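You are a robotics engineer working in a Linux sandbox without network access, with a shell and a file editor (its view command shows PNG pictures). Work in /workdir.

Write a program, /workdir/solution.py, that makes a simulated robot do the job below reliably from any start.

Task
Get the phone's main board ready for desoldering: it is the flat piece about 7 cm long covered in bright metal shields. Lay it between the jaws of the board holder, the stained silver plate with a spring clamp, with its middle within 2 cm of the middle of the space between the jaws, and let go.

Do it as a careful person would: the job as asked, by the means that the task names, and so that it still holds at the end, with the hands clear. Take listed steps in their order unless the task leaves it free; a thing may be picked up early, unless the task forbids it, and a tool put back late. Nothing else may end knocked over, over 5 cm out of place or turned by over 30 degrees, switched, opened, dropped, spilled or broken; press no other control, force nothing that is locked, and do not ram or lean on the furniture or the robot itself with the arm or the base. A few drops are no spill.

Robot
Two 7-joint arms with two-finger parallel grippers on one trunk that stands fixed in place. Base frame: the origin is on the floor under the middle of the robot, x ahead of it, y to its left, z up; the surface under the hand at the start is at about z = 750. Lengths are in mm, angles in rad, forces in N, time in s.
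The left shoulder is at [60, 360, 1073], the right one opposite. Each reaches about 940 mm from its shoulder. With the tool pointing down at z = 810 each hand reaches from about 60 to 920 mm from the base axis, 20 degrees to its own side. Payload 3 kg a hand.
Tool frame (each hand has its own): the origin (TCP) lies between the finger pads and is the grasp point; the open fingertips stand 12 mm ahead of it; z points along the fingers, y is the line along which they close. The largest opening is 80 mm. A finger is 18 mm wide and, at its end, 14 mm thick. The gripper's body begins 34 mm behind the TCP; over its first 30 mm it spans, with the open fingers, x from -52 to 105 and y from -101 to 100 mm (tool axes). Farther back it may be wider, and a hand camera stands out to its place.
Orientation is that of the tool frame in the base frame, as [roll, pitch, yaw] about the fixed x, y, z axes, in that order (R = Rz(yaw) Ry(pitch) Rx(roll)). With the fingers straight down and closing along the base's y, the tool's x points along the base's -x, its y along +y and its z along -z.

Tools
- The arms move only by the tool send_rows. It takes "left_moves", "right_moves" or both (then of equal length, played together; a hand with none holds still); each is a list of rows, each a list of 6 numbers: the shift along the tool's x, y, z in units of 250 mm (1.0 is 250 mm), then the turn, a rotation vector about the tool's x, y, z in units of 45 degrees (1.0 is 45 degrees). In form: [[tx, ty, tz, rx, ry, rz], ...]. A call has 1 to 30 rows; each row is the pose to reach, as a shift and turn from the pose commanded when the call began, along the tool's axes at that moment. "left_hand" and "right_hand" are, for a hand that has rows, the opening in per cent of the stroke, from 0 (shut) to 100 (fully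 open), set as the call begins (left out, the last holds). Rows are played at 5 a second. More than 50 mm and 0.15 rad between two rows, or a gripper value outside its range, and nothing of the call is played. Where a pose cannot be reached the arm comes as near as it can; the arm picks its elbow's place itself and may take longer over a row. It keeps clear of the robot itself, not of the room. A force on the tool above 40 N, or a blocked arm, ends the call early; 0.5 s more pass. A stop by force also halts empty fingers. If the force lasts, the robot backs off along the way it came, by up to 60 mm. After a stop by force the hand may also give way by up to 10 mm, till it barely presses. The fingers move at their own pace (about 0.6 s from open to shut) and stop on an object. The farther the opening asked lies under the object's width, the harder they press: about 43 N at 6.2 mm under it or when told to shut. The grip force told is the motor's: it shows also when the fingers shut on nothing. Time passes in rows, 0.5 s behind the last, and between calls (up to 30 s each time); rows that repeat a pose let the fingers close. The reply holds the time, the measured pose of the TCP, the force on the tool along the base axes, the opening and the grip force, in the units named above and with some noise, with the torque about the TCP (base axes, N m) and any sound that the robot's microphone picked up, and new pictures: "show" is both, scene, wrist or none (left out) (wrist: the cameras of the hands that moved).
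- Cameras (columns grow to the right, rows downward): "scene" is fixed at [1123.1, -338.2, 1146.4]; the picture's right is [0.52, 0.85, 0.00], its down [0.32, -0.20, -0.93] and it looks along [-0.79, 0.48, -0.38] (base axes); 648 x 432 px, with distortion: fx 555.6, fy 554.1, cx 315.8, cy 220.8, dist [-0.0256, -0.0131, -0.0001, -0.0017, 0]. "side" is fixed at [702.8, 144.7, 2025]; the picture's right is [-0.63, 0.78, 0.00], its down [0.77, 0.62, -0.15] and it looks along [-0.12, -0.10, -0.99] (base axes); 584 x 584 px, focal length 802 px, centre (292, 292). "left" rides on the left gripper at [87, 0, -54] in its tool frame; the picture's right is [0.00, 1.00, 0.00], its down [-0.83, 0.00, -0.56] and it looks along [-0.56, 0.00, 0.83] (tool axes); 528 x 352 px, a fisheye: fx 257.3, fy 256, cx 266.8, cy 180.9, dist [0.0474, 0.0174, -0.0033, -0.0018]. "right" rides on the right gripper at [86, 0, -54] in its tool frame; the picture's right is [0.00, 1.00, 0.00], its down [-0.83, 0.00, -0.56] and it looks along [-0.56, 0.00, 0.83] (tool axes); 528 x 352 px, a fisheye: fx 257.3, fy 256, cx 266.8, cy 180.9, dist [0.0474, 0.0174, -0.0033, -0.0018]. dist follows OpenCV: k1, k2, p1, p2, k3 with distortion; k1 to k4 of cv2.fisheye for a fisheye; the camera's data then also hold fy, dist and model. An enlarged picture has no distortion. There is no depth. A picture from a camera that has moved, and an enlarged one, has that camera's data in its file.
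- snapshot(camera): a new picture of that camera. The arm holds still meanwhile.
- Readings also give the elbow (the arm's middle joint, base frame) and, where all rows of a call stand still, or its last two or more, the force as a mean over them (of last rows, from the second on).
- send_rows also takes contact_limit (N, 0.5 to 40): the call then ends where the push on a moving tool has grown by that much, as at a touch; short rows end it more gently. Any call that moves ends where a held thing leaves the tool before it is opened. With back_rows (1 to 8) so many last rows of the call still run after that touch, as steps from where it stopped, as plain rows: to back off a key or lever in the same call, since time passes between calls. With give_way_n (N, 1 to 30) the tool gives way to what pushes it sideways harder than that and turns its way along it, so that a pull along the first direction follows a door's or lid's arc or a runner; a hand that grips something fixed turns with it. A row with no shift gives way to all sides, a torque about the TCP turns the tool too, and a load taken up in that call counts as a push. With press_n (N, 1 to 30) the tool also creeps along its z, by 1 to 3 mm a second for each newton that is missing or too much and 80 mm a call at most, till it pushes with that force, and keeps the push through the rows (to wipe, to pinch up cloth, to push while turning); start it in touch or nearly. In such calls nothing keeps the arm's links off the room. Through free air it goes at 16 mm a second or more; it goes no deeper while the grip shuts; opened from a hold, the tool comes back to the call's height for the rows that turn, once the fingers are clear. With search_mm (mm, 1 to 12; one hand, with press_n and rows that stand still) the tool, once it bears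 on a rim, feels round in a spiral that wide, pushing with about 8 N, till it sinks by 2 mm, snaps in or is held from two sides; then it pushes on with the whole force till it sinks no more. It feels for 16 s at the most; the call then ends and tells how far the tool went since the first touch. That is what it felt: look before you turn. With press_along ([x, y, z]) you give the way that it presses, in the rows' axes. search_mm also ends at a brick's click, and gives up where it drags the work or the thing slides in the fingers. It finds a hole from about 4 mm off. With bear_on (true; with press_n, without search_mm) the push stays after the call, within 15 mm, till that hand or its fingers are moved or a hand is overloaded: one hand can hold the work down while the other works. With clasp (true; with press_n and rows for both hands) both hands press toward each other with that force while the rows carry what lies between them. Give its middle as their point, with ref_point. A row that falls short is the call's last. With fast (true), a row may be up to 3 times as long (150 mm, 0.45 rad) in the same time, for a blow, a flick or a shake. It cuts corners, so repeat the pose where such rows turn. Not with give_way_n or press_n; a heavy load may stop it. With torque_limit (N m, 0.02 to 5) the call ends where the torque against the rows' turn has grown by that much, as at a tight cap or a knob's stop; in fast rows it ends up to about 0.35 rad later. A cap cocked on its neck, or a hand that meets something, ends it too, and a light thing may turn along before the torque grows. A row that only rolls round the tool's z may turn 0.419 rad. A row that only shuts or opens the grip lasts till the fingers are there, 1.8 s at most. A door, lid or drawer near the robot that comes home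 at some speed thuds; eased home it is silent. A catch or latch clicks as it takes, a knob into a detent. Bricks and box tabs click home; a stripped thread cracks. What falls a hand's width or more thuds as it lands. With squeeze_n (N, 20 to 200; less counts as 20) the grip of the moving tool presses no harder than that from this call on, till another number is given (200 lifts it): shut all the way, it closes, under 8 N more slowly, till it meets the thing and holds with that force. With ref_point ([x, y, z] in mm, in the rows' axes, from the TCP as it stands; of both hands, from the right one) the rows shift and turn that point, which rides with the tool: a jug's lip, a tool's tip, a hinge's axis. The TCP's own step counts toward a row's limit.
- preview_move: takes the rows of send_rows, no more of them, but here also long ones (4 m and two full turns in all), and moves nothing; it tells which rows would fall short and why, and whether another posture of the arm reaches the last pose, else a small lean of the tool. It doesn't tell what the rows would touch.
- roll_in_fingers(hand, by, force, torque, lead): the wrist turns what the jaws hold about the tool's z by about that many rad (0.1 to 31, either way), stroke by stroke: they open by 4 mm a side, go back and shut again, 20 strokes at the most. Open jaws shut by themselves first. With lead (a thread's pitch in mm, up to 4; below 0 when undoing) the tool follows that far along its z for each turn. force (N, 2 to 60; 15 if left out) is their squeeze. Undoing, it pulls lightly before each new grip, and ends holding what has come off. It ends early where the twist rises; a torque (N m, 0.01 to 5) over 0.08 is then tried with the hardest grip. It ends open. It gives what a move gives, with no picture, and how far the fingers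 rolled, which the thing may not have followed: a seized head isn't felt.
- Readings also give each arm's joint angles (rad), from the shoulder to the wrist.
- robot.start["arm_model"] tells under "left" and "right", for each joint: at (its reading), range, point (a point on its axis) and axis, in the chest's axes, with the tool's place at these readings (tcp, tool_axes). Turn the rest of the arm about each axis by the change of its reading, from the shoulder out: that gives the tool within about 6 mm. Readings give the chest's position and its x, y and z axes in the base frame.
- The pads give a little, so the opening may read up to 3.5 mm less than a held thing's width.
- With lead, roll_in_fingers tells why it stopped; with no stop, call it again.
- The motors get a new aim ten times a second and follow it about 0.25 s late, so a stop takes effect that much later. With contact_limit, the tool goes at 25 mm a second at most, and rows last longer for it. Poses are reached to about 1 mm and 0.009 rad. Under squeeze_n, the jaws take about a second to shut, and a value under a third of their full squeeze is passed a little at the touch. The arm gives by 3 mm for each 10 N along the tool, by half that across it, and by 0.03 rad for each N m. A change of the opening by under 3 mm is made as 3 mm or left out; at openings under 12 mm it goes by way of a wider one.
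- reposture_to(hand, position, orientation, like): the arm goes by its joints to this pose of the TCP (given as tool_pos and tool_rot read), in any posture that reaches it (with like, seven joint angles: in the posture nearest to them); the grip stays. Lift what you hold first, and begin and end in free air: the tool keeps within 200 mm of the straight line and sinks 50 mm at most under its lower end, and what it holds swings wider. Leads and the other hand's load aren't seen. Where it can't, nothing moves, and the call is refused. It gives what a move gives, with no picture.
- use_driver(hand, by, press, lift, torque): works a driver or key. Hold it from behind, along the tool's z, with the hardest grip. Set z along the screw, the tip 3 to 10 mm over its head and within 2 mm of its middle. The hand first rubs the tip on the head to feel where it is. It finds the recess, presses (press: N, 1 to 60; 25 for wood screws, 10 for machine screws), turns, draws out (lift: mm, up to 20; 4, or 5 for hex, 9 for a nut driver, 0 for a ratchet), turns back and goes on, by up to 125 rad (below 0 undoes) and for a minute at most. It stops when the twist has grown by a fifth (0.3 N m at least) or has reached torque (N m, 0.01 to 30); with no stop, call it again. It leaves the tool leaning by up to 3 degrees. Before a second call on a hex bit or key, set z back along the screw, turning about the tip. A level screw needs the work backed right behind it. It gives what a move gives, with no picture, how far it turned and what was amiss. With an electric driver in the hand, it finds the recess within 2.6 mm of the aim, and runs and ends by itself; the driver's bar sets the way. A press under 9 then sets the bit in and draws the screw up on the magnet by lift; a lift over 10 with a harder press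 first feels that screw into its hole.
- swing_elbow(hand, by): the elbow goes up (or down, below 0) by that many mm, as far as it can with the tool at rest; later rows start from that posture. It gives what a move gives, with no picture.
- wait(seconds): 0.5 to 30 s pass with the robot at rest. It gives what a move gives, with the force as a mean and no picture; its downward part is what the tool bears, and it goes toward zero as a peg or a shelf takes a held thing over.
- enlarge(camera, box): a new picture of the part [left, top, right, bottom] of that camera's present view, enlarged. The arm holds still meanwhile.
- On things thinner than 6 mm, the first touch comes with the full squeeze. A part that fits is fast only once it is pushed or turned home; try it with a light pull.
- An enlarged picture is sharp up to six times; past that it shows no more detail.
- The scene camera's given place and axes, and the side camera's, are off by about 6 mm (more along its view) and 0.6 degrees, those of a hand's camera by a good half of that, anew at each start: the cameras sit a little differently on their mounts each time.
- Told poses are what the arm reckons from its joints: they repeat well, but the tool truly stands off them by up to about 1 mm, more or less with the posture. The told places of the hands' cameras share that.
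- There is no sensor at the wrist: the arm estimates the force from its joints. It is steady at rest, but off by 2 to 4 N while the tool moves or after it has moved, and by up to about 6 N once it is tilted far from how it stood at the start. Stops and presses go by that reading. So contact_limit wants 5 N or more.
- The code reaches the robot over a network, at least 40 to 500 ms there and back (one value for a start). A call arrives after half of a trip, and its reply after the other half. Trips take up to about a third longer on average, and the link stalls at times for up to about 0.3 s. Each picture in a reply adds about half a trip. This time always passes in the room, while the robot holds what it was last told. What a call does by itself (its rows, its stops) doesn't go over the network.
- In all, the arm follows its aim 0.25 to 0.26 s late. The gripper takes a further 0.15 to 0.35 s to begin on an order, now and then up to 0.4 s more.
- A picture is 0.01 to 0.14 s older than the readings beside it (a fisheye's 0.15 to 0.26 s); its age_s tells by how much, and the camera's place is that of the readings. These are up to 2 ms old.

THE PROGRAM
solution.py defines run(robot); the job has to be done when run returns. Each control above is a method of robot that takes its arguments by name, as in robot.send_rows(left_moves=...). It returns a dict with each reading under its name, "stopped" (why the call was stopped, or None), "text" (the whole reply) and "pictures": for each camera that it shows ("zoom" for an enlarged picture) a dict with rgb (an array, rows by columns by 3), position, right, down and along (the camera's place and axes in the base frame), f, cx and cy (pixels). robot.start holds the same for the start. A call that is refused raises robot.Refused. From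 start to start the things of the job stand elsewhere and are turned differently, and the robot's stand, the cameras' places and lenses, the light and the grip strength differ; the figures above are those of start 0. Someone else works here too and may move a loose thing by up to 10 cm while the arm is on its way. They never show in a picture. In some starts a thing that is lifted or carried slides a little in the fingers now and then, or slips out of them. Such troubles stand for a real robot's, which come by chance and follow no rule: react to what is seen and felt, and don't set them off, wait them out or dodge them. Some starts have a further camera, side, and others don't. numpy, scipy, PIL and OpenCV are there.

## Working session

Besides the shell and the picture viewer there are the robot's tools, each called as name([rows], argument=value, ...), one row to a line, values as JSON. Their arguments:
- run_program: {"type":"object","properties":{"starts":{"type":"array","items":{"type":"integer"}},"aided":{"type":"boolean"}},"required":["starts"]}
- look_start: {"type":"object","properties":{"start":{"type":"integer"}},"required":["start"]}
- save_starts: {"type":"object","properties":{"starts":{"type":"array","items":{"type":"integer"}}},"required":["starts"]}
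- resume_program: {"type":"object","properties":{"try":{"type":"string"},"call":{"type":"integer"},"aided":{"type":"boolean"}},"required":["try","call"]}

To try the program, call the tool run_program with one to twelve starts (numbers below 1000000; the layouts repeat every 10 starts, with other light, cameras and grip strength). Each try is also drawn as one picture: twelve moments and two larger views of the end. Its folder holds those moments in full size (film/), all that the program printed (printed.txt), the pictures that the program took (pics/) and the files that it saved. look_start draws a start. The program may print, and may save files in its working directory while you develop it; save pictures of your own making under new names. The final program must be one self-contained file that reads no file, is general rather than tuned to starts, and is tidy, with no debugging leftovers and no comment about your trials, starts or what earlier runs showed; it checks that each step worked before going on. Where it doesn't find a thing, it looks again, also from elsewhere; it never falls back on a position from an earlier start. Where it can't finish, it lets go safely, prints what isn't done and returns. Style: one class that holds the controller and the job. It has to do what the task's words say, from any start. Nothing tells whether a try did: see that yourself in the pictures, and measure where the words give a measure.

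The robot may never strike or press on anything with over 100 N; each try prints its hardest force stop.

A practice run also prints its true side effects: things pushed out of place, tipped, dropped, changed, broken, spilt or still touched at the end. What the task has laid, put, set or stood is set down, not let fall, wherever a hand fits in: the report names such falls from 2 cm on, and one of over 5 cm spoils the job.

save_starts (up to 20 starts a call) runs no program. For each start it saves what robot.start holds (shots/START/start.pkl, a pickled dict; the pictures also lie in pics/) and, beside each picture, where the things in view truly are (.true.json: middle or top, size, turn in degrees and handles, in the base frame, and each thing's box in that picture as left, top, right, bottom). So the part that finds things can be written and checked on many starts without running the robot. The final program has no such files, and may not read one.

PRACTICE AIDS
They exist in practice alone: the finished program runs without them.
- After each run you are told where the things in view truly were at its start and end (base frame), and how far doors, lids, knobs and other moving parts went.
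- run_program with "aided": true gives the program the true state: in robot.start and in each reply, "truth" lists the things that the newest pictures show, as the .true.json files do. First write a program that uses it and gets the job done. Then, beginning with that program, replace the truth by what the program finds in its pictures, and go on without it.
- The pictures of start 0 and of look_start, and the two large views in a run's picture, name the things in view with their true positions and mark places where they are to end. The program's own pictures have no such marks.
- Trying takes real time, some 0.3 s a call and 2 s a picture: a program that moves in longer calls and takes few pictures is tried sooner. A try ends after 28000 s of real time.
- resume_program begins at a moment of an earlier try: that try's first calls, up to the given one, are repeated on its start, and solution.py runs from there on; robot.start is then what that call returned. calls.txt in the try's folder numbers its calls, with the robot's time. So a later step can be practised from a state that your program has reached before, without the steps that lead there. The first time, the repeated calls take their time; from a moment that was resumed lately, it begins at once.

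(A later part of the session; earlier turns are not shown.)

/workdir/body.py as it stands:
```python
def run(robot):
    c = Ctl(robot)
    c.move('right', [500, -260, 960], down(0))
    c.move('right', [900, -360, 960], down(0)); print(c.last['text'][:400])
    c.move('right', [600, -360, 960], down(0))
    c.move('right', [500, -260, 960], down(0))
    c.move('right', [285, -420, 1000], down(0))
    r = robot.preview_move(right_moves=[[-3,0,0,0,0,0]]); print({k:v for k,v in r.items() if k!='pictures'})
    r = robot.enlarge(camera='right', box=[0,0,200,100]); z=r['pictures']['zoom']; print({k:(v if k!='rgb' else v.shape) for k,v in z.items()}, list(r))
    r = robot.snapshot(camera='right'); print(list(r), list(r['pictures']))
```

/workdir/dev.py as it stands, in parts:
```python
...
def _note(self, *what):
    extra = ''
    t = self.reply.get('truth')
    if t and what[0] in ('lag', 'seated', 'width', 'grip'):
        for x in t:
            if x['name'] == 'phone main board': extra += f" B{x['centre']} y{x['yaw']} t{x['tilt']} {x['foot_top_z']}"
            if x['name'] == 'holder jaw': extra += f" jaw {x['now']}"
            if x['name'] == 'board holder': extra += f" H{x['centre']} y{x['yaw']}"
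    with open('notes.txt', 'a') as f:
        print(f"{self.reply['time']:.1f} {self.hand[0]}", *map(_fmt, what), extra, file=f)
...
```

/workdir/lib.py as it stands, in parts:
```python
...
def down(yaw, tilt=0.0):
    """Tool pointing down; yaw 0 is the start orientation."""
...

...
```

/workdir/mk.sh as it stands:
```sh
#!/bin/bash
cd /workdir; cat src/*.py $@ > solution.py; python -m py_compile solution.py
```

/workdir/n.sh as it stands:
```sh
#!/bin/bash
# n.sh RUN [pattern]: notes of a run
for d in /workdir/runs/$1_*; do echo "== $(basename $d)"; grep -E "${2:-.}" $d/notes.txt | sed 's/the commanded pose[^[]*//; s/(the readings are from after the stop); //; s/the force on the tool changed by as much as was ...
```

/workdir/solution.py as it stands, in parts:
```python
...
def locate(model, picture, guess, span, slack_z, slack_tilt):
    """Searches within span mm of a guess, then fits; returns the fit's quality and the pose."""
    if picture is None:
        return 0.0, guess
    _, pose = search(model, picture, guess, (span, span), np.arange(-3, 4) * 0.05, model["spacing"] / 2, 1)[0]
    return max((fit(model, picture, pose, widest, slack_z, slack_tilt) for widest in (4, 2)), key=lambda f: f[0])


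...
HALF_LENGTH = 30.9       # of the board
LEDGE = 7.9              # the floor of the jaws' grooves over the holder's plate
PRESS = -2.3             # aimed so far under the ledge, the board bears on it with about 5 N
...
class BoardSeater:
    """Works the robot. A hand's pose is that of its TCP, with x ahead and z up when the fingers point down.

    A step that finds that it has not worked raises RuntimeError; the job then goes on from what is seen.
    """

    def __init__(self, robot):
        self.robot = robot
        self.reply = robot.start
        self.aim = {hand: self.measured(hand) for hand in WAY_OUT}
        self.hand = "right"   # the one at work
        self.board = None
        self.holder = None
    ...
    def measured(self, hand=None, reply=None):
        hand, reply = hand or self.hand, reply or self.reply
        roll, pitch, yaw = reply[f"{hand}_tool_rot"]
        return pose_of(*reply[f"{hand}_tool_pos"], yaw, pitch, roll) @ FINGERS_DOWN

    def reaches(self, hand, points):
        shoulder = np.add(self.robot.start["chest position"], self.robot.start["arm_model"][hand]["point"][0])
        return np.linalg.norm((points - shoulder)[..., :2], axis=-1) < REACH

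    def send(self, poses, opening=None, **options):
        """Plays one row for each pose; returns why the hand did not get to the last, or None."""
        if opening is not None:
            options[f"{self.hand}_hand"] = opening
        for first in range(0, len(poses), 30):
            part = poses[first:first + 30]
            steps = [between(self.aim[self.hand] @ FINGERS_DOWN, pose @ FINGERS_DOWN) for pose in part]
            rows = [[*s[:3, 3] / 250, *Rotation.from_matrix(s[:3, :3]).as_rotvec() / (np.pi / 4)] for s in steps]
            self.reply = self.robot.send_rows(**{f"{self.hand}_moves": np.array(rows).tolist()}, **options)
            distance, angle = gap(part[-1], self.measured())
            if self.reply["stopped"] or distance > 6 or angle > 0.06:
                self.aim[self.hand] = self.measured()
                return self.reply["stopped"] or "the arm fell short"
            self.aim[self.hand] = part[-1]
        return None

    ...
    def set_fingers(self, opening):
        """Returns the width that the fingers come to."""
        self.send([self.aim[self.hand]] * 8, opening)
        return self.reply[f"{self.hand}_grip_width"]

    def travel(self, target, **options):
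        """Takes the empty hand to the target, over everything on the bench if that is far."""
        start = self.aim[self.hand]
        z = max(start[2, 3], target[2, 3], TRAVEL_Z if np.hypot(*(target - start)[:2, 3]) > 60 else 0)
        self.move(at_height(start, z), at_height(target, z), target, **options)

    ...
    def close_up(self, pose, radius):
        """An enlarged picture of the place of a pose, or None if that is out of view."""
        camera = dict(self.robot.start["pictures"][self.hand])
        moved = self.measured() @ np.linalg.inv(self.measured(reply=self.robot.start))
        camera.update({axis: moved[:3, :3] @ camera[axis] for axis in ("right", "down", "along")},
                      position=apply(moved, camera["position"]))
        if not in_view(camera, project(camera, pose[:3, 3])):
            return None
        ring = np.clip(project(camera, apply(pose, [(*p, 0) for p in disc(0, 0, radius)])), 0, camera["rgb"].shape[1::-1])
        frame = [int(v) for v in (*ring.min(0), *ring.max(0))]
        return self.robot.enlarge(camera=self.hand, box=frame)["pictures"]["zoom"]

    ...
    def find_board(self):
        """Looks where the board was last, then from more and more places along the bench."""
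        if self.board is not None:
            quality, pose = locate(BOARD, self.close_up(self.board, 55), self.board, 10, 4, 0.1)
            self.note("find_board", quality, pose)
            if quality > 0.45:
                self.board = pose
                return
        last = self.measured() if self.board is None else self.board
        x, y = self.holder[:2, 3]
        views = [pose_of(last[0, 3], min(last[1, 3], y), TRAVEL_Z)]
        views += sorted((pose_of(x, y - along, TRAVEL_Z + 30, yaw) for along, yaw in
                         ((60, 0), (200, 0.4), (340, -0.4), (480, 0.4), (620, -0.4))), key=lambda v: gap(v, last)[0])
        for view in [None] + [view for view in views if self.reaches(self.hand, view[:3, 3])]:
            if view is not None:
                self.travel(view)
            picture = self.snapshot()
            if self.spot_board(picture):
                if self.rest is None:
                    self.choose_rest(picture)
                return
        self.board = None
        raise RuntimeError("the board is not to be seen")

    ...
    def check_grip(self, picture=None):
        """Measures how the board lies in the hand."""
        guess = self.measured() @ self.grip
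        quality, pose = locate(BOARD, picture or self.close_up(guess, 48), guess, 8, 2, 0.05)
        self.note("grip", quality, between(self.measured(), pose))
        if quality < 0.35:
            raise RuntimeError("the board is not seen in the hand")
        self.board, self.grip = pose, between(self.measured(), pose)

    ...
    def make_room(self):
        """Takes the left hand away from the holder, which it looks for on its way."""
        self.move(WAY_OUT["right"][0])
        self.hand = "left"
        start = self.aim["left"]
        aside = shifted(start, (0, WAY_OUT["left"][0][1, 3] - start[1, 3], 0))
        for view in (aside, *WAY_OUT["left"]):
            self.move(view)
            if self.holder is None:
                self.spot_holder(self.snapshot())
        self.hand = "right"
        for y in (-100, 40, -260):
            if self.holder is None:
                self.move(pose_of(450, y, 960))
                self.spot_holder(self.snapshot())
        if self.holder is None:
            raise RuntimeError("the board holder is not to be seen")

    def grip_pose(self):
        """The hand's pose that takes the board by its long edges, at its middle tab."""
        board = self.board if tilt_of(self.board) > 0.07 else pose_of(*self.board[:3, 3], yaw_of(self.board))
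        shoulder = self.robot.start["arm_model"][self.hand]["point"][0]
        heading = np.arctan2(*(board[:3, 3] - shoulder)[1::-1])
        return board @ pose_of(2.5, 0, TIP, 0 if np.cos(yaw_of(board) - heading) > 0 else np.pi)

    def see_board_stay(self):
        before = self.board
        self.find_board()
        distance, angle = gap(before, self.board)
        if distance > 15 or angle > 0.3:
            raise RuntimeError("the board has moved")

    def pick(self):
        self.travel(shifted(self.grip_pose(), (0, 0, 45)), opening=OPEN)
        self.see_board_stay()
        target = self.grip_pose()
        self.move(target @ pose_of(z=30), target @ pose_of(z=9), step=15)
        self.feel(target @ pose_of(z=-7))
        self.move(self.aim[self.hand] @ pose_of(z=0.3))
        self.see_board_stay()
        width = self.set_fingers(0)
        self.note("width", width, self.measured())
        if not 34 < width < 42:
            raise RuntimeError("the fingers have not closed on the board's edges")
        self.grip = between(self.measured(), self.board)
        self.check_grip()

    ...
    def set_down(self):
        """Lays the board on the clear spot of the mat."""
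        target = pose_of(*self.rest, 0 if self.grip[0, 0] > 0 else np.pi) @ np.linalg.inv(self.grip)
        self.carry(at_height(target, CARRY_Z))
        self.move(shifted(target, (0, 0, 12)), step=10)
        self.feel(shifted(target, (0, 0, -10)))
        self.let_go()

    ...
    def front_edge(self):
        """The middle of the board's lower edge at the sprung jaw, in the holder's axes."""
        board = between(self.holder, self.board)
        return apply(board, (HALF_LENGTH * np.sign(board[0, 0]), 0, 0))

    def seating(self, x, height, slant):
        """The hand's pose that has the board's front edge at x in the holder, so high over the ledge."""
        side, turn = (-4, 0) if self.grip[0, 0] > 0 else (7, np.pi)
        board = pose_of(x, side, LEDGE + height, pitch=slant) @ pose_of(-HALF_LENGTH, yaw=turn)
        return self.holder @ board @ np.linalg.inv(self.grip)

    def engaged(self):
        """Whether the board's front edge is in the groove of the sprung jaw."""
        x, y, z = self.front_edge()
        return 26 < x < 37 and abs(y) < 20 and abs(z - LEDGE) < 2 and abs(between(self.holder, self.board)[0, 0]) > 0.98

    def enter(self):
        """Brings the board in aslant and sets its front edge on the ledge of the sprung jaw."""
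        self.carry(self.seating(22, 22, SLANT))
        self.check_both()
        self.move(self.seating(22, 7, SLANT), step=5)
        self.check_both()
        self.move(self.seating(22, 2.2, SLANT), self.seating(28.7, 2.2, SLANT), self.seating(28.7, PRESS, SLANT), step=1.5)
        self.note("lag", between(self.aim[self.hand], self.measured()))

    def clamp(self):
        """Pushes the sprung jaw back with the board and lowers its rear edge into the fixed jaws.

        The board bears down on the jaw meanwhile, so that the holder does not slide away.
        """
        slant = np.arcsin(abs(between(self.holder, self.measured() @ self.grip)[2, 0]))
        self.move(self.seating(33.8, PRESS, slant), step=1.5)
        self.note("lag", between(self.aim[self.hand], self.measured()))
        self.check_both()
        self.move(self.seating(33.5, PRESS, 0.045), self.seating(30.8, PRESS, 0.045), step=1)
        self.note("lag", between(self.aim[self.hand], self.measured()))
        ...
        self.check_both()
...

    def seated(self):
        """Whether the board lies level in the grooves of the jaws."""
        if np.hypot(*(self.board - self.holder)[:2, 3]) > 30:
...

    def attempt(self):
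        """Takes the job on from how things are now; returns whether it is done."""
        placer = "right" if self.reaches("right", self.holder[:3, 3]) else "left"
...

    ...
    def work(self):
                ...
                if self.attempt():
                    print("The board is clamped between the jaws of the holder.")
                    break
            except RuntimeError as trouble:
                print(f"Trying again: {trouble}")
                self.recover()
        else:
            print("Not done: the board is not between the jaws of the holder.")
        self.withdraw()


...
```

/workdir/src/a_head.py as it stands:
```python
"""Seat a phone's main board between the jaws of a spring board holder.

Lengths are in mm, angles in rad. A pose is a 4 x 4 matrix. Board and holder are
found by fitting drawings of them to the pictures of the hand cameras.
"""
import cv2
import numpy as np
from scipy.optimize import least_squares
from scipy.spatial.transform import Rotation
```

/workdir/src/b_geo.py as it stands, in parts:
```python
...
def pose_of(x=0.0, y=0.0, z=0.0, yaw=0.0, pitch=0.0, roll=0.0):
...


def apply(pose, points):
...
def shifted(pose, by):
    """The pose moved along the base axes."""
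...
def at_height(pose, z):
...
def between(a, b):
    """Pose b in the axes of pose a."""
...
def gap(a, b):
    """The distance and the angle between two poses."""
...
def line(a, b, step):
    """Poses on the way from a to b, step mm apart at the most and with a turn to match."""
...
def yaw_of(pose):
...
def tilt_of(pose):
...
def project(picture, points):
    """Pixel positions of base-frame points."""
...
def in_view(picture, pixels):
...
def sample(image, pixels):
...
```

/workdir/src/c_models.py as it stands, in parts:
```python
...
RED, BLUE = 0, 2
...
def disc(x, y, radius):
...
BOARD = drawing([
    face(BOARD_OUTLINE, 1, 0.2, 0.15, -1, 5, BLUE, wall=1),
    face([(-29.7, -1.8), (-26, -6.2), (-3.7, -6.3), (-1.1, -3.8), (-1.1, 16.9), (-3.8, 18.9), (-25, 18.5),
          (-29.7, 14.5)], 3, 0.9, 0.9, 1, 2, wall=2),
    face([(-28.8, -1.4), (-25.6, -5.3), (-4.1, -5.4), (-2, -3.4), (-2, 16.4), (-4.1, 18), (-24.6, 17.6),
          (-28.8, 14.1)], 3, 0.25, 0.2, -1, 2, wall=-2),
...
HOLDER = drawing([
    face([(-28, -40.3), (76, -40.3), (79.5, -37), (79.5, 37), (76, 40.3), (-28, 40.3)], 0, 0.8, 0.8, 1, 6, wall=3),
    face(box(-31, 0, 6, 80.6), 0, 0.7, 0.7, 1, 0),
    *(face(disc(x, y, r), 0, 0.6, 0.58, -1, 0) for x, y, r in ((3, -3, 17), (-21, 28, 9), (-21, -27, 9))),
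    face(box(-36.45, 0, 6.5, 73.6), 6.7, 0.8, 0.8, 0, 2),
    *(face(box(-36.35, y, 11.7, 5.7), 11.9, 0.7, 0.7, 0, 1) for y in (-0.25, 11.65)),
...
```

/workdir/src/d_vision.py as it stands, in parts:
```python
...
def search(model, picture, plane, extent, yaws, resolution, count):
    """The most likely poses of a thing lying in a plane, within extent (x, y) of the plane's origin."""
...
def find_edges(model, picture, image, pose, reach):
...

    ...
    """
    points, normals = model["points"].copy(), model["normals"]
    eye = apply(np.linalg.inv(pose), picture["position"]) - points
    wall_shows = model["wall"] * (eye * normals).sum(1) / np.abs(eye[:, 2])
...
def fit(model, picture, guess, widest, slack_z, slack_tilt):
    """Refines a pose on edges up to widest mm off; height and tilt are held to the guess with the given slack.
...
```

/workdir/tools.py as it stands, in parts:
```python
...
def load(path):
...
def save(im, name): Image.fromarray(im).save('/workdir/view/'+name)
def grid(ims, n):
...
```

```bash
cd /workdir && grep -E "." runs/010_start1/notes.txt | cut -c1-150 | head -20; tail -3 runs/010_start1/notes.txt | cut -c1-200; ./n.sh 010 'width|lag|both|seated|STOP' 140 | sed -n '/start2/,$p' | grep -v touch; python - <<'E'
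from vt import *
fs=sorted(glob.glob('runs/010_start1/pics/*zoom.png'))
print(fs[:10])
ims=[load(f)['rgb'] for f in [fs[0],fs[5],fs[7]]]
save(grid(ims,3),'b.png')
E
```

```text
2.8 l spot_holder 0.69 0.91 [546.2 162.0 754.7 y25.7 p0.5 r0.1] 
8.5 r spot_board 0.79 0.80 [588.8 -278.4 756.8 y-0.1 p-0.2 r-0.5] 
8.5 r rest [ 538.2 -248.   753. ] 80.00 
12.5 r find_board 0.83 [589.1 -277.9 755.1 y-0.1 p0.1 r-0.5] 
18.1 r STOP stopped in row 14 (right hand): the force on the tool changed by as much as was asked; the commanded pose now lies on the row's line, as f
19.1 r find_board 0.74 [589.7 -277.7 754.6 y-0.1 p0.1 r-0.3] 
22.1 r width 38.60 [591.8 -277.8 765.7 y-0.0 p-0.1 r-0.0]  B[588.0, -278.0, 755.0] y-90.0 t0 [753.0, 756.0]
22.1 r grip 0.74 [-2.4 0.4 -10.7 y0.1 p-0.2 r-0.9]  B[588.0, -278.0, 755.0] y-90.0 t0 [753.0, 756.0]
24.2 r grip 0.82 [-2.1 0.5 -10.6 y0.0 p0.1 r-0.9]  B[588.0, -278.0, 794.0] y-90.0 t0 [792.0, 795.0]
29.2 r grip 0.81 [-1.7 -0.2 -10.6 y0.0 p0.0 r-0.7]  B[539.0, 154.0, 788.0] y-64.0 t6 [783.0, 793.0] H[560.0, 173.0, 769.0] y-64.0 jaw -3.0
29.2 r holder 0.20 [548.9 165.9 759.6 y25.6 p0.3 r-1.1] 
31.9 r grip 0.82 [-1.7 -0.2 -10.6 y0.0 p0.1 r-0.7]  B[539.0, 154.0, 795.0] y-64.0 t6 [790.0, 800.0] H[560.0, 173.0, 769.0] y-64.0 jaw -3.0
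33.6 r grip 0.81 [-1.6 0.1 -10.4 y0.0 p0.1 r-0.7]  B[538.0, 154.0, 788.0] y-64.0 t6 [783.0, 793.0] H[560.0, 173.0, 769.0] y-64.0 jaw -3.0
33.6 r holder 0.21 [548.6 166.2 760.0 y25.6 p-0.0 r-0.9] 
36.3 r grip 0.82 [-1.7 0.0 -10.5 y-0.0 p0.1 r-0.6]  B[538.0, 154.0, 795.0] y-64.0 t6 [790.0, 800.0] H[560.0, 173.0, 769.0] y-64.0 jaw -3.0
37.9 r grip 0.80 [-1.7 0.0 -10.2 y0.0 p0.0 r-0.7]  B[538.0, 154.0, 788.0] y-64.0 t6 [783.0, 793.0] H[560.0, 173.0, 769.0] y-64.0 jaw -3.0
37.9 r holder 0.22 [550.4 165.9 757.6 y27.1 p1.0 r0.6] 
40.6 r grip 0.81 [-1.6 -0.1 -10.5 y0.1 p0.1 r-0.6]  B[538.0, 154.0, 795.0] y-64.0 t6 [790.0, 800.0] H[560.0, 173.0, 769.0] y-64.0 jaw -3.0
42.2 r grip 0.81 [-1.7 0.1 -10.8 y0.0 p0.1 r-0.7]  B[538.0, 154.0, 788.0] y-64.0 t6 [783.0, 793.0] H[560.0, 173.0, 769.0] y-64.0 jaw -3.0
42.2 r holder 0.22 [550.5 166.0 757.6 y26.8 p-0.3 r0.7] 
59.4 r grip 0.81 [-1.5 -0.1 -10.1 y0.0 p0.1 r-0.7]  B[538.0, 153.0, 788.0] y-64.0 t6 [783.0, 793.0] H[560.0, 173.0, 769.0] y-64.0 jaw -3.0
59.4 r holder 0.23 [550.7 165.7 757.4 y26.7 p0.5 r0.6] 
62.4 r STOP stopped in row 3 (right hand): the held thing left the tool; the commanded pose is now the measured one [542.3 155.4 895.0 y25.7 p6.1 r1.0] [-0.2, 1.9, 1.1] 0.00 None 
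== 010_start2
47.5 l width 38.40 [598.4 -144.2 765.4 y29.0 p0.0 r-0.0]  B[599.0, -144.0, 755.0] y-61.0 t1 [753.0, 757.0]
55.6 l both [-9.5 -3.6 32.4 y0.1 p5.9 r0.5] [21.2 -3.5 29.3] 
58.3 l both [-8.5 -4.2 19.2 y-0.0 p5.8 r-0.2] [22.3 -4.2 16. ] 
62.9 l lag [0.3 0.0 1.6 y-0.0 p-0.2 r0.2]  B[543.0, 261.0, 776.0] y-64.0 t6 [772.0, 781.0] H[561.0, 274.0, 769.0] y-65.0 jaw -2.7
64.8 l lag [-0.2 -0.3 1.6 y-0.0 p0.1 r0.2]  B[548.0, 262.0, 776.0] y-64.0 t6 [772.0, 781.0] H[561.0, 274.0, 769.0] y-65.0 jaw 1.9
64.8 l both [2.1 -4.3 10.5 y0.2 p5.7 r0.3] [32.9 -4.2  7.4] 
68.4 l lag [0.9 -0.2 1.8 y0.1 p-0.1 r0.1]  B[546.0, 262.0, 775.0] y-65.0 t2 [772.0, 777.0] H[561.0, 274.0, 769.0] y-65.0 jaw 0.7
70.3 l lag [0.1 -0.2 1.3 y-0.1 p0.2 r-0.1]  B[546.0, 261.0, 773.0] y-65.0 t0 [772.0, 775.0] H[560.0, 273.0, 769.0] y-65.0 jaw 0.1
70.3 l both [0.3 -4.3 7.7 y0.1 p0.0 r-0.3] [31.2 -4.2  7.7] 
76.1 l seated 0.87 0.76 [-0.1 -4.5 7.8 y0.2 p0.1 r0.1]  B[545.0, 261.0, 773.0] y-65.0 t1 [772.0, 775.0] H[560.0, 273.0, 769.0] y-65.0 jaw -0
== 010_start3
27.2 r width 24.50 [585.3 -220.5 766.2 y0.1 p0.0 r0.1]  B[584.0, -227.0, 754.0] y-90.0 t0 [753.0, 756.0]
46.1 r width 38.10 [585.1 -233.3 765.4 y-0.4 p0.0 r-0.0]  B[584.0, -234.0, 755.0] y-90.0 t2 [753.0, 758.0]
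54.7 r both [-13.9 -9.3 35.2 y-0.1 p5.4 r-0.4] [16.9 -9.3 32.3] 
57.6 r both [-8.1 -4.4 18.9 y-0.0 p5.7 r-0.2] [22.6 -4.4 15.8] 
62.4 r lag [0.4 -0.4 1.8 y-0.0 p-0.1 r0.1]  B[544.0, 210.0, 776.0] y-64.0 t6 [772.0, 781.0] H[560.0, 223.0, 769.0] y-64.0 jaw -2.1
64.3 r lag [0.6 -0.6 1.8 y-0.0 p-0.0 r0.2]  B[549.0, 212.0, 776.0] y-64.0 t6 [772.0, 781.0] H[560.0, 223.0, 769.0] y-64.0 jaw 3.0
64.3 r both [3.3 -4.6 10.5 y0.1 p5.7 r0.1] [34.1 -4.5  7.4] 
67.8 r lag [0.8 -0.4 1.9 y-0.2 p-0.2 r-0.0]  B[546.0, 212.0, 775.0] y-65.0 t2 [772.0, 777.0] H[560.0, 224.0, 769.0] y-64.0 jaw 0.8
69.7 r lag [0.8 -0.5 1.3 y-0.1 p0.2 r0.2]  B[546.0, 211.0, 773.0] y-65.0 t1 [772.0, 775.0] H[560.0, 224.0, 769.0] y-64.0 jaw 0.4
69.7 r both [0.6 -4.6 7.6 y-0.0 p-0.1 r-0.0] [31.5 -4.6  7.7] 
75.4 r seated 0.84 0.75 [-0.2 -4.7 7.9 y0.0 p0.2 r-0.2]  B[546.0, 211.0, 773.0] y-65.0 t0 [772.0, 775.0] H[560.0, 224.0, 769.0] y-64.0 jaw -
== 010_start4
29.9 r width 38.20 [541.6 -218.8 765.6 y11.3 p-0.1 r0.0]  B[541.0, -220.0, 755.0] y-78.0 t2 [753.0, 757.0]
36.5 r both [-6.9 0.5 32.1 y0.5 p2.8 r2.1] [24.   0.7 30.6] 
38.3 r both [-10.9 -3.0 18.3 y0.2 p5.6 r-0.5] [19.9 -2.9 15.3] 
42.2 r lag [-1.5 0.8 1.1 y0.2 p-0.2 r-0.2]  B[542.0, 211.0, 776.0] y-64.0 t4 [772.0, 780.0] H[560.0, 223.0, 769.0] y-64.0 jaw -3.0
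43.8 r lag [-2.4 0.9 0.9 y0.2 p0.1 r-0.2]  B[545.0, 213.0, 776.0] y-64.0 t4 [772.0, 779.0] H[560.0, 223.0, 769.0] y-64.0 jaw 0.5
43.8 r both [0.8 -3.2 9.7 y0.2 p4.5 r-0.1] [31.6 -3.   7.3] 
46.0 r lag [-0.4 0.6 0.3 y0.2 p0.1 r0.1]  B[544.0, 212.0, 773.0] y-64.0 t0 [772.0, 775.0] H[560.0, 223.0, 769.0] y-64.0 jaw -0.1
47.6 r lag [-0.9 0.5 0.7 y0.1 p0.1 r0.2]  B[544.0, 212.0, 773.0] y-65.0 t0 [772.0, 775.0] H[559.0, 223.0, 769.0] y-64.0 jaw -0.0
47.6 r both [0.2 -3.3 7.6 y-0.0 p0.2 r-0.1] [31.1 -3.3  7.5] 
52.4 r seated 0.64 0.70 [0.0 -3.5 7.7 y0.0 p0.3 r-0.1]  B[544.0, 211.0, 773.0] y-65.0 t0 [772.0, 775.0] H[559.0, 223.0, 769.0] y-64.0 jaw -0
== 010_start5
31.1 r width 38.50 [496.4 -209.0 765.6 y19.9 p-0.2 r-0.1]  B[491.0, -211.0, 755.0] y-69.0 t3 [753.0, 758.0]
38.3 r both [-8.7 -6.0 39.4 y0.7 p6.0 r-0.2] [22.1 -5.6 36.2] 
41.0 r both [-10.0 -3.8 18.6 y0.2 p5.8 r-0.3] [20.8 -3.7 15.5] 
45.2 r lag [-0.8 0.9 1.6 y0.2 p-0.1 r0.1]  B[492.0, 211.0, 776.0] y-64.0 t6 [772.0, 781.0] H[510.0, 223.0, 769.0] y-64.0 jaw -3.0
46.9 r lag [-2.1 1.0 1.8 y0.2 p0.0 r0.1]  B[496.0, 213.0, 776.0] y-64.0 t6 [772.0, 781.0] H[510.0, 223.0, 769.0] y-64.0 jaw 0.9
46.9 r both [1.2 -3.1 10.6 y0.2 p5.9 r-0.0] [31.9 -3.   7.4] 
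50.0 r lag [0.7 0.5 1.9 y0.2 p-0.1 r0.3]  B[495.0, 212.0, 775.0] y-64.0 t2 [772.0, 777.0] H[510.0, 223.0, 769.0] y-64.0 jaw 0.7
51.7 r lag [-0.7 0.5 1.7 y0.1 p0.0 r-0.0]  B[494.0, 211.0, 773.0] y-64.0 t1 [772.0, 775.0] H[509.0, 223.0, 769.0] y-64.0 jaw -0.1
51.7 r both [0.1 -3.3 7.7 y-0.0 p0.0 r-0.0] [31.  -3.3  7.7] 
56.8 r seated 0.86 0.73 [-0.2 -3.5 7.9 y0.1 p0.2 r-0.1]  B[494.0, 211.0, 773.0] y-64.0 t1 [772.0, 775.0] H[509.0, 223.0, 769.0] y-64.0 jaw -
== 010_start6
20.8 r width 38.10 [606.9 -259.9 765.3 y-0.0 p0.0 r0.0]  B[609.0, -260.0, 755.0] y-90.0 t0 [754.0, 757.0]
27.8 r both [-5.3 -2.9 35.0 y0.2 p6.5 r0.6] [25.4 -2.8 31.5] 
30.0 r both [-8.6 -3.8 18.3 y0.1 p6.1 r0.1] [22.1 -3.7 15.1] 
33.7 r lag [0.0 0.2 1.4 y0.3 p-0.2 r0.1]  B[543.0, 161.0, 776.0] y-64.0 t6 [772.0, 781.0] H[560.0, 173.0, 769.0] y-64.0 jaw -2.4
35.3 r lag [-1.0 0.2 1.0 y0.3 p0.1 r0.1]  B[547.0, 162.0, 776.0] y-64.0 t5 [772.0, 780.0] H[560.0, 173.0, 769.0] y-64.0 jaw 1.6
35.3 r both [1.9 -3.9 9.9 y0.3 p4.8 r-0.2] [32.7 -3.7  7.3] 
37.8 r lag [0.8 0.1 0.8 y0.1 p-0.3 r0.2]  B[546.0, 162.0, 774.0] y-64.0 t2 [772.0, 777.0] H[560.0, 173.0, 769.0] y-64.0 jaw 0.7
39.4 r lag [-0.2 -0.2 0.7 y-0.0 p0.1 r0.1]  B[545.0, 161.0, 773.0] y-64.0 t1 [772.0, 775.0] H[560.0, 173.0, 769.0] y-64.0 jaw -0.0
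39.4 r both [0.2 -3.8 7.7 y0.0 p0.0 r-0.2] [31.1 -3.8  7.7] 
44.1 r seated 0.66 0.70 [-0.0 -4.0 7.7 y0.1 p0.3 r0.1]  B[545.0, 161.0, 773.0] y-64.0 t1 [772.0, 775.0] H[560.0, 173.0, 769.0] y-64.0 jaw -0
['runs/010_start1/pics/004_zoom.png', 'runs/010_start1/pics/009_zoom.png', 'runs/010_start1/pics/012_zoom.png', 'runs/010_start1/pics/017_zoom.png', 'runs/010_start1/pics/019_zoom.png', 'runs/010_start1/pics/022_zoom.png', 'runs/010_start1/pics/025_zoom.png', 'runs/010_start1/pics/028_zoom.png', 'runs/010_start1/pics/030_zoom.png', 'runs/010_start1/pics/034_zoom.png']
```

View /workdir/view/b.png

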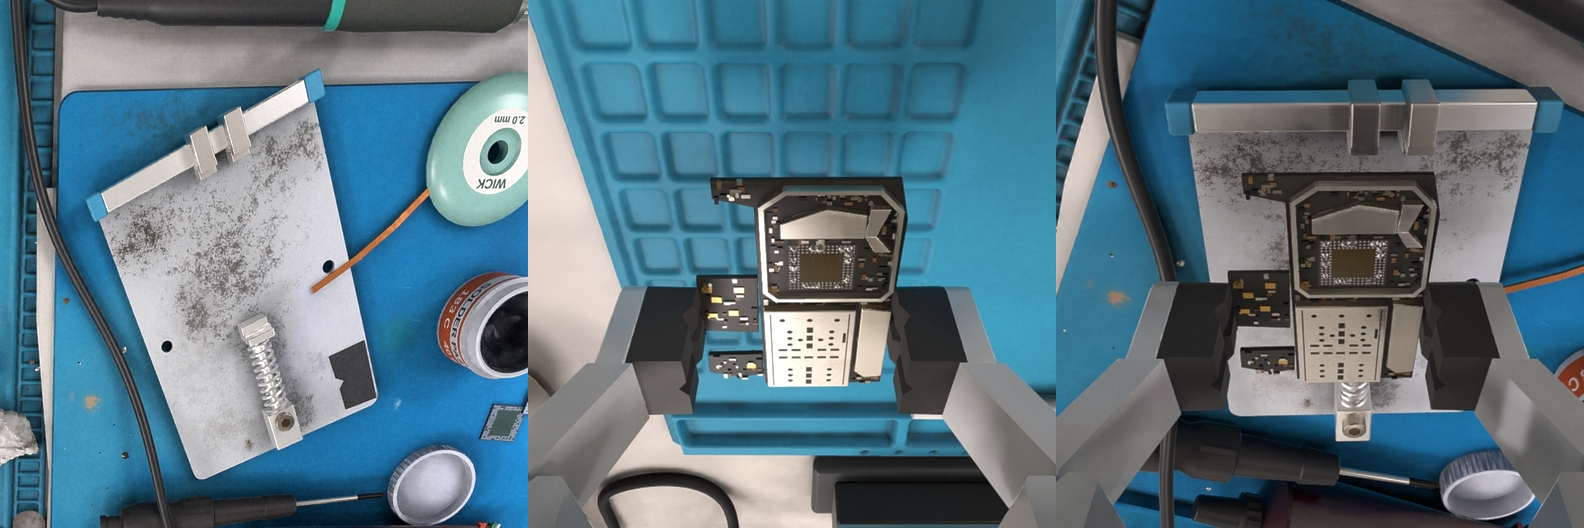

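```bash
cd /workdir && cat > src/e_job.py <<'E'


def locate(model, picture, guess, span, slack_z, slack_tilt):
    """Searches within span mm of a guess, then fits; returns the fit's quality and the pose."""
    if picture is None:
        return 0.0, guess
    _, pose = search(model, picture, guess, (span, span), np.arange(-3, 4) * 0.05, model["spacing"] / 2, 1)[0]
    return max((fit(model, picture, pose, widest, slack_z, slack_tilt) for widest in (4, 2)), key=lambda f: f[0])


def room_around(picture, spots, board):
    """For a grid of spots on the bench: how many steps of bare mat lie round each (the board doesn't count)."""
    pixels = project(picture, spots)
    colour = sample(cv2.GaussianBlur(picture["rgb"], (0, 0), 1), pixels).astype(float)
    bare = (colour[..., BLUE] > 1.4 * colour[..., RED] + 10) & in_view(picture, pixels)
    bare |= np.linalg.norm(spots - board[:3, 3], axis=-1) < 42
    return cv2.distanceTransform(np.pad(bare, 1).astype(np.uint8), cv2.DIST_L2, 5)[1:-1, 1:-1]


# ---------------------------------------------------------------- the job

FINGERS_DOWN = np.diag([-1.0, 1.0, -1.0, 1.0])
ALL_YAWS = np.arange(36) * np.pi / 18
REACH = 775              # from a shoulder, level, with the fingers down
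BENCH_Z = 753            # about where the mat lies; the pictures and the fingers find the rest
PLATE_Z = BENCH_Z + 12
CARRY_Z = BENCH_Z + 52   # the board passes just over the things on the mat
TRAVEL_Z = BENCH_Z + 150
TIP = 12                 # the fingertips ahead of the TCP
HALF_LENGTH = 30.9       # of the board
LEDGE = 7.8              # the floor of the jaws' grooves over the holder's plate
PRESS = -2.3             # aimed so far under the ledge, the board bears on it with about 5 N
SLANT = np.radians(7)    # of the board as its front edge goes into the sprung jaw
OPEN, AJAR = 75, 62      # openings in per cent

# Each hand's way from the bench to its place of rest; the left one keeps off the microscope.
WAY_OUT = {"left": [pose_of(290, 90, 1000), pose_of(285, 300, 1000)],
           "right": [pose_of(500, -260, 960), pose_of(290, -400, 1000)]}


class BoardSeater:
    """Works the robot. A hand's pose is that of its TCP, with x ahead and z up when the fingers point down.

    A step that finds that it has not worked raises RuntimeError; the job then goes on from what is seen.
    """

    def __init__(self, robot):
        self.robot = robot
        self.reply = robot.start
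        self.aim = {hand: self.measured(hand) for hand in WAY_OUT}
        self.hand = "right"      # the one at work
        self.mount_error = {}    # of each hand's camera, known from that hand's first grip on
        self.board = None
        self.holder = None
        self.grip = None         # the board's pose in the hand, while it is held
        self.rest = None         # a clear spot on the mat

    # -------- moving

    def measured(self, hand=None, reply=None):
        hand, reply = hand or self.hand, reply or self.reply
        roll, pitch, yaw = reply[f"{hand}_tool_rot"]
        return pose_of(*reply[f"{hand}_tool_pos"], yaw, pitch, roll) @ FINGERS_DOWN

    def from_shoulder(self, hand, points):
        shoulder = np.add(self.robot.start["chest position"], self.robot.start["arm_model"][hand]["point"][0])
        return (points - shoulder)[..., :2]

    def reaches(self, hand, points):
        return np.linalg.norm(self.from_shoulder(hand, points), axis=-1) < REACH

    def send(self, poses, opening=None, **options):
        """Plays one row for each pose; returns why the hand did not get to the last, or None."""
        if opening is not None:
            options[f"{self.hand}_hand"] = opening
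        for first in range(0, len(poses), 30):
            part = poses[first:first + 30]
            steps = [between(self.aim[self.hand] @ FINGERS_DOWN, pose @ FINGERS_DOWN) for pose in part]
            rows = [[*s[:3, 3] / 250, *Rotation.from_matrix(s[:3, :3]).as_rotvec() / (np.pi / 4)] for s in steps]
            self.reply = self.robot.send_rows(**{f"{self.hand}_moves": np.array(rows).tolist()}, **options)
            distance, angle = gap(part[-1], self.measured())
            if self.reply["stopped"] or distance > 8 or angle > 0.06:
                self.aim[self.hand] = self.measured()
                return self.reply["stopped"] or "the arm fell short"
            self.aim[self.hand] = part[-1]
        return None

    def move(self, *targets, step=40, **options):
        """Goes through the targets along straight lines, step mm to a row, and comes to rest."""
        poses = [self.aim[self.hand]]
        for target in targets:
            poses += line(poses[-1], target, step)
        trouble = self.send(poses[1:] + poses[-1:] * 2, **options)
        if trouble:
            raise RuntimeError(trouble)

    def nudge(self, target):
        """Goes slowly to the target, and aims beyond it by as much as friction holds the arm back."""
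        self.move(target, step=1.5)
        for _ in range(2):
            miss = (target - self.measured())[:2, 3]
            if np.hypot(*miss) > 0.7:
                self.move(shifted(self.aim[self.hand], (*miss, 0)), step=1)

    def feel(self, target):
        """Goes slowly toward the target; returns whether something was touched on the way."""
        return self.send(line(self.aim[self.hand], target, 1), contact_limit=5) is not None

    def set_fingers(self, opening):
        """Returns the width that the fingers come to."""
        self.send([self.aim[self.hand]] * 8, opening)
        return self.reply[f"{self.hand}_grip_width"]

    def travel(self, target, **options):
        """Takes the empty hand to the target, over everything on the bench if that is far."""
        start = self.aim[self.hand]
        z = max(start[2, 3], target[2, 3], TRAVEL_Z if np.hypot(*(target - start)[:2, 3]) > 60 else 0)
        self.move(at_height(start, z), at_height(target, z), target, **options)

    def change_hand(self, hand):
        if hand != self.hand:
            self.travel(WAY_OUT[self.hand][0])
            self.move(WAY_OUT[self.hand][1])
            self.hand = hand
            self.move(WAY_OUT[hand][0])

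    # -------- looking

    def corrected(self, picture):
        error = self.measured()[:3, :3] @ self.mount_error.get(self.hand, np.zeros(3))
        return dict(picture, position=picture["position"] - error)

    def snapshot(self):
        return self.corrected(self.robot.snapshot(camera=self.hand)["pictures"][self.hand])

    def close_up(self, pose, radius):
        """An enlarged picture of the place of a pose, or None if that is out of view."""
        camera = dict(self.robot.start["pictures"][self.hand])
        moved = self.measured() @ np.linalg.inv(self.measured(reply=self.robot.start))
        camera.update({axis: moved[:3, :3] @ camera[axis] for axis in ("right", "down", "along")},
                      position=apply(moved, camera["position"]))
        if not in_view(camera, project(camera, pose[:3, 3])):
            return None
        ring = project(camera, apply(pose, [(x, y, 0) for x, y in disc(0, 0, radius)]))
        ring = np.clip(ring, 0, camera["rgb"].shape[1::-1])
        frame = [int(v) for v in (*ring.min(0), *ring.max(0))]
        return self.corrected(self.robot.enlarge(camera=self.hand, box=frame)["pictures"]["zoom"])

    def see_board(self, guess):
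        """Whether the board lies at about the guess; its pose is kept."""
        quality, pose = locate(BOARD, self.close_up(guess, 55), guess, 10, 6, 0.1)
        self.note("see_board", quality, pose)
        if quality > 0.45:
            self.board = pose
        return quality > 0.45

    def see_holder(self, guess, picture=None):
        """Whether the holder stands at about the guess; its pose is kept."""
        picture = picture or self.close_up(guess @ pose_of(20), 85)
        quality, pose = locate(HOLDER, picture, guess, 20, 6, 0.005)
        self.note("see_holder", quality, pose)
        if quality > 0.35:
            self.holder = pose
        return quality > 0.35

    def spot_board(self, picture):
        """Searches a hand camera's whole picture and checks the likely places from close up."""
        plane = pose_of(*self.measured()[:2, 3], BENCH_Z)
        extent = min(330, 1.4 * (picture["position"][2] - BENCH_Z))
        return any(self.see_board(guess) for _, guess in search(BOARD, picture, plane, (extent,) * 2, ALL_YAWS, 1.5, 4))

    def spot_holder(self, picture):
        plane = pose_of(*self.measured()[:2, 3], PLATE_Z)
        extent = min(400, 1.8 * (picture["position"][2] - PLATE_Z))
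        return any(self.see_holder(guess) for _, guess in search(HOLDER, picture, plane, (extent,) * 2, ALL_YAWS, 3, 3))

    def find_holder(self):
        for view in (pose_of(450, 40, 950), pose_of(520, -100, 950, 0.5), pose_of(400, 120, 950, 0.3)):
            self.travel(view)
            if self.spot_holder(self.snapshot()):
                return
        raise RuntimeError("the board holder is not to be seen")

    def find_board(self):
        """Looks where the board was last, then from more and more places along the bench."""
        if self.board is not None and self.see_board(self.board):
            return
        last = self.measured() if self.board is None else self.board
        x, y = self.holder[:2, 3]
        views = [pose_of(last[0, 3], min(last[1, 3], y), TRAVEL_Z)]
        views += sorted((pose_of(x, y - along, TRAVEL_Z + 30, yaw) for along, yaw in
                         ((60, 0), (200, 0.4), (340, -0.4), (480, 0.4), (620, -0.4))), key=lambda v: gap(v, last)[0])
        for view in [None] + [view for view in views if self.reaches(self.hand, view[:3, 3])]:
            if view is not None:
                self.travel(view)
            picture = self.snapshot()
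            if self.spot_board(picture):
                if self.rest is None:
                    self.choose_rest(picture)
                return
        raise RuntimeError("the board is not to be seen")

    def choose_rest(self, picture):
        """Keeps the clearest spot of the mat that both hands reach."""
        x, y = self.holder[:2, 3]
        spots = np.dstack(np.meshgrid(x + np.arange(-100, 160, 2), y + np.arange(-640, -80, 2), BENCH_Z))
        room = room_around(picture, spots, self.board) * self.reaches("left", spots) * self.reaches("right", spots)
        self.rest = spots[np.unravel_index(room.argmax(), room.shape)]
        self.note("rest", self.rest, room.max() * 2)

    def check_grip(self, picture=None):
        """Measures how the board lies in the hand."""
        guess = self.measured() @ self.grip
        quality, pose = locate(BOARD, picture or self.close_up(guess, 48), guess, 10, 2, 0.1)
        self.note("grip", quality, between(self.measured(), pose))
        if quality < 0.4:
            raise RuntimeError("the board is not seen in the hand")
        self.board, self.grip = pose, between(self.measured(), pose)

    def check_both(self):
        """Measures the held board and the holder in one picture; returns whether the holder is there."""
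        picture = self.close_up(self.holder @ pose_of(12, 0, 5), 68)
        self.check_grip(picture)
        seen = self.see_holder(self.holder, picture)
        self.note("both", between(self.holder, self.board), self.front_edge())
        return seen

    def note(self, *what):
        pass

    # -------- taking the board

    def make_room(self):
        """Takes the left hand away from the holder, which it looks for on its way."""
        self.move(WAY_OUT["right"][0])
        self.hand = "left"
        start = self.aim["left"]
        aside = shifted(start, (0, WAY_OUT["left"][0][1, 3] - start[1, 3], 0))
        for view in (aside, *WAY_OUT["left"]):
            self.move(view)
            if self.holder is None:
                self.spot_holder(self.snapshot())
        self.hand = "right"

    def grip_pose(self):
        """The hand's pose that takes the board by its long edges, at its middle tab."""
        board = self.board if tilt_of(self.board) > 0.07 else pose_of(*self.board[:3, 3], yaw_of(self.board))
        outward = board[:2, 0] @ self.from_shoulder(self.hand, board[:3, 3]) > 0
        return board @ pose_of(2.5, 0, TIP, 0 if outward else np.pi)

    def see_board_stay(self):
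        before = self.board
        self.find_board()
        distance, angle = gap(before, self.board)
        if distance > 20 or angle > 0.3:
            raise RuntimeError("the board has moved")

    def pick(self):
        """Sets the fingertips on the surface beside the board and closes them on its edges."""
        self.travel(shifted(self.grip_pose(), (0, 0, 55)), opening=OPEN)
        self.see_board_stay()
        target = self.grip_pose()
        doubt = 3 if self.hand in self.mount_error else 14
        self.move(target @ pose_of(z=35), target @ pose_of(z=doubt + 5), step=10)
        if self.feel(target @ pose_of(z=-doubt)):
            self.move(self.aim[self.hand] @ pose_of(z=-0.8))
        self.see_board_stay()
        width = self.set_fingers(0)
        self.note("width", width, self.measured())
        if not 34 < width < 42:
            raise RuntimeError("the fingers have not closed on the board's edges")
        self.grip = between(self.measured(), self.board)
        self.check_grip()
        if self.hand not in self.mount_error:
            self.mount_error[self.hand] = np.array([0, self.grip[1, 3], self.grip[2, 3] + TIP - 1.2])
            self.grip = shifted(self.grip, -self.mount_error[self.hand])
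            self.board = self.measured() @ self.grip
            self.holder = at_height(self.holder, self.board[2, 3] + PLATE_Z - BENCH_Z - 1)

    def lift(self):
        self.move(at_height(self.aim[self.hand], CARRY_Z), step=10)
        self.check_grip()

    def carry(self, target):
        """Takes the board low along the lane in front of the tall things on the bench, to over the target."""
        start, target = at_height(self.aim[self.hand], CARRY_Z), at_height(target, CARRY_Z)
        way = [start]
        if np.hypot(*(target - start)[:2, 3]) > 120:
            way += [shifted(pose, (self.holder[0, 3] - pose[0, 3], 0, 0)) for pose in (start, target)]
        self.move(*way, target, step=30)

    def set_down(self):
        """Lays the board on the clear spot of the mat."""
        target = pose_of(*self.rest, 0 if self.grip[0, 0] > 0 else np.pi) @ np.linalg.inv(self.grip)
        self.carry(target)
        self.move(shifted(target, (0, 0, 12)), step=10)
        self.feel(shifted(target, (0, 0, -10)))
        self.let_go()

    def let_go(self):
        if self.grip is not None:
            self.board, self.grip = self.measured() @ self.grip, None
        self.set_fingers(AJAR)
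        self.move(shifted(self.aim[self.hand], (0, 0, 30)), step=10)

    # -------- seating it

    def front_edge(self):
        """The middle of the board's lower edge at the sprung jaw, in the holder's axes."""
        board = between(self.holder, self.board)
        return apply(board, (HALF_LENGTH * np.sign(board[0, 0]), 0, 0))

    def engaged(self):
        """Whether the board's front edge is in the groove of the sprung jaw."""
        x, y, z = self.front_edge()
        return 26 < x < 37 and abs(y) < 20 and abs(z - LEDGE) < 2 and abs(between(self.holder, self.board)[0, 0]) > 0.98

    def seating(self, x, height, slant):
        """The hand's pose that has the board's front edge at x in the holder, so high over the ledge."""
        side, turn = (-4, 0) if self.grip[0, 0] > 0 else (7, np.pi)
        board = pose_of(x, side, LEDGE + height, pitch=slant) @ pose_of(-HALF_LENGTH, yaw=turn)
        return self.holder @ board @ np.linalg.inv(self.grip)

    def enter(self):
        """Brings the board in aslant and sets its front edge on the ledge of the sprung jaw."""
        self.carry(self.seating(22, 0, SLANT))
        if not self.check_both():
            if not self.spot_holder(self.snapshot()):
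                self.set_down()
                self.find_holder()
            raise RuntimeError("the holder has moved")
        self.move(self.seating(22, 16, SLANT), self.seating(22, 7, SLANT), step=4)
        if not self.check_both():
            raise RuntimeError("the holder has moved")
        self.move(self.seating(22, 2.2, SLANT), step=1.5)
        self.nudge(self.seating(28.5, 2.2, SLANT))
        self.move(shifted(self.aim[self.hand], (0, 0, PRESS - 2.2)), step=1.5)
        self.note("lag", between(self.aim[self.hand], self.measured()))

    def clamp(self):
        """Pushes the sprung jaw back with the board and lowers its rear edge into the fixed jaws.

        The board bears down on the jaw meanwhile, so that the holder does not slide away.
        """
        slant = np.arcsin(abs(between(self.holder, self.measured() @ self.grip)[2, 0]))
        for press in (PRESS, 1.4 * PRESS, 1.8 * PRESS):
            self.nudge(self.seating(33.3, press, slant))
            self.note("lag", between(self.aim[self.hand], self.measured()))
            if not (self.check_both() and self.engaged()):
                raise RuntimeError("the board's edge is not in the sprung jaw")
            if self.front_edge()[0] > 32.2:
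                break
        self.move(self.seating(33.5, PRESS, 0.045), self.seating(30.8, PRESS, 0.045),
                  self.seating(30.8, PRESS / 1.5, -0.007), step=1)
        self.note("lag", between(self.aim[self.hand], self.measured()))
        self.let_go()

    def seated(self):
        """Whether the board lies level in the grooves of the jaws."""
        if np.hypot(*(self.board - self.holder)[:2, 3]) > 80 or not self.see_holder(self.holder):
            return False
        board = between(self.holder, self.board)
        self.note("seated", board)
        ends = apply(board, [(-HALF_LENGTH, 6, 0), (HALF_LENGTH, 6, 0)])
        return abs(board[0, 3]) < 1 and abs(board[1, 3]) < 15 and np.abs(ends[:, 2] - LEDGE).max() < 1

    # -------- the whole

    def attempt(self):
        """Takes the job on from how things are now; returns whether it is done."""
        if self.holder is None:
            self.find_holder()
        placer = "right" if self.reaches("right", self.holder[:3, 3]) else "left"
        if self.grip is None:
            self.find_board()
            if self.seated():
                return True
            other = "left" if placer == "right" else "right"
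            self.change_hand(placer if self.reaches(placer, self.board[:3, 3]) else other)
            self.pick()
        if not self.engaged():
            self.lift()
            if self.hand != placer:
                self.set_down()
                return False
            self.enter()
        self.clamp()
        return False

    def recover(self):
        held = self.grip is not None and self.reply[f"{self.hand}_grip_width"] > 20
        if held and (self.measured() @ self.grip)[2, 3] > self.holder[2, 3] + LEDGE + 8:
            self.move(at_height(self.aim[self.hand], CARRY_Z), step=10)
        else:
            self.let_go()

    def withdraw(self):
        if self.grip is not None:
            self.set_down()
        start = self.aim[self.hand]
        self.travel(pose_of(450, min(start[1, 3], 60), TRAVEL_Z + 30))

    def work(self):
        self.make_room()
        for _ in range(8):
            try:
                if self.attempt():
                    print("The board is clamped between the jaws of the holder.")
                    break
            except RuntimeError as trouble:
                print(f"Trying again: {trouble}")
                self.recover()
        else:
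            print("Not done: the board is not between the jaws of the holder.")
        self.withdraw()


def run(robot):
    BoardSeater(robot).work()
E
sed -i "s/in ('lag', 'seated', 'width', 'grip')/in ('lag', 'seated', 'width', 'grip', 'see_board')/" dev.py; ./mk.sh dev.py
```

```text
(no output)
```

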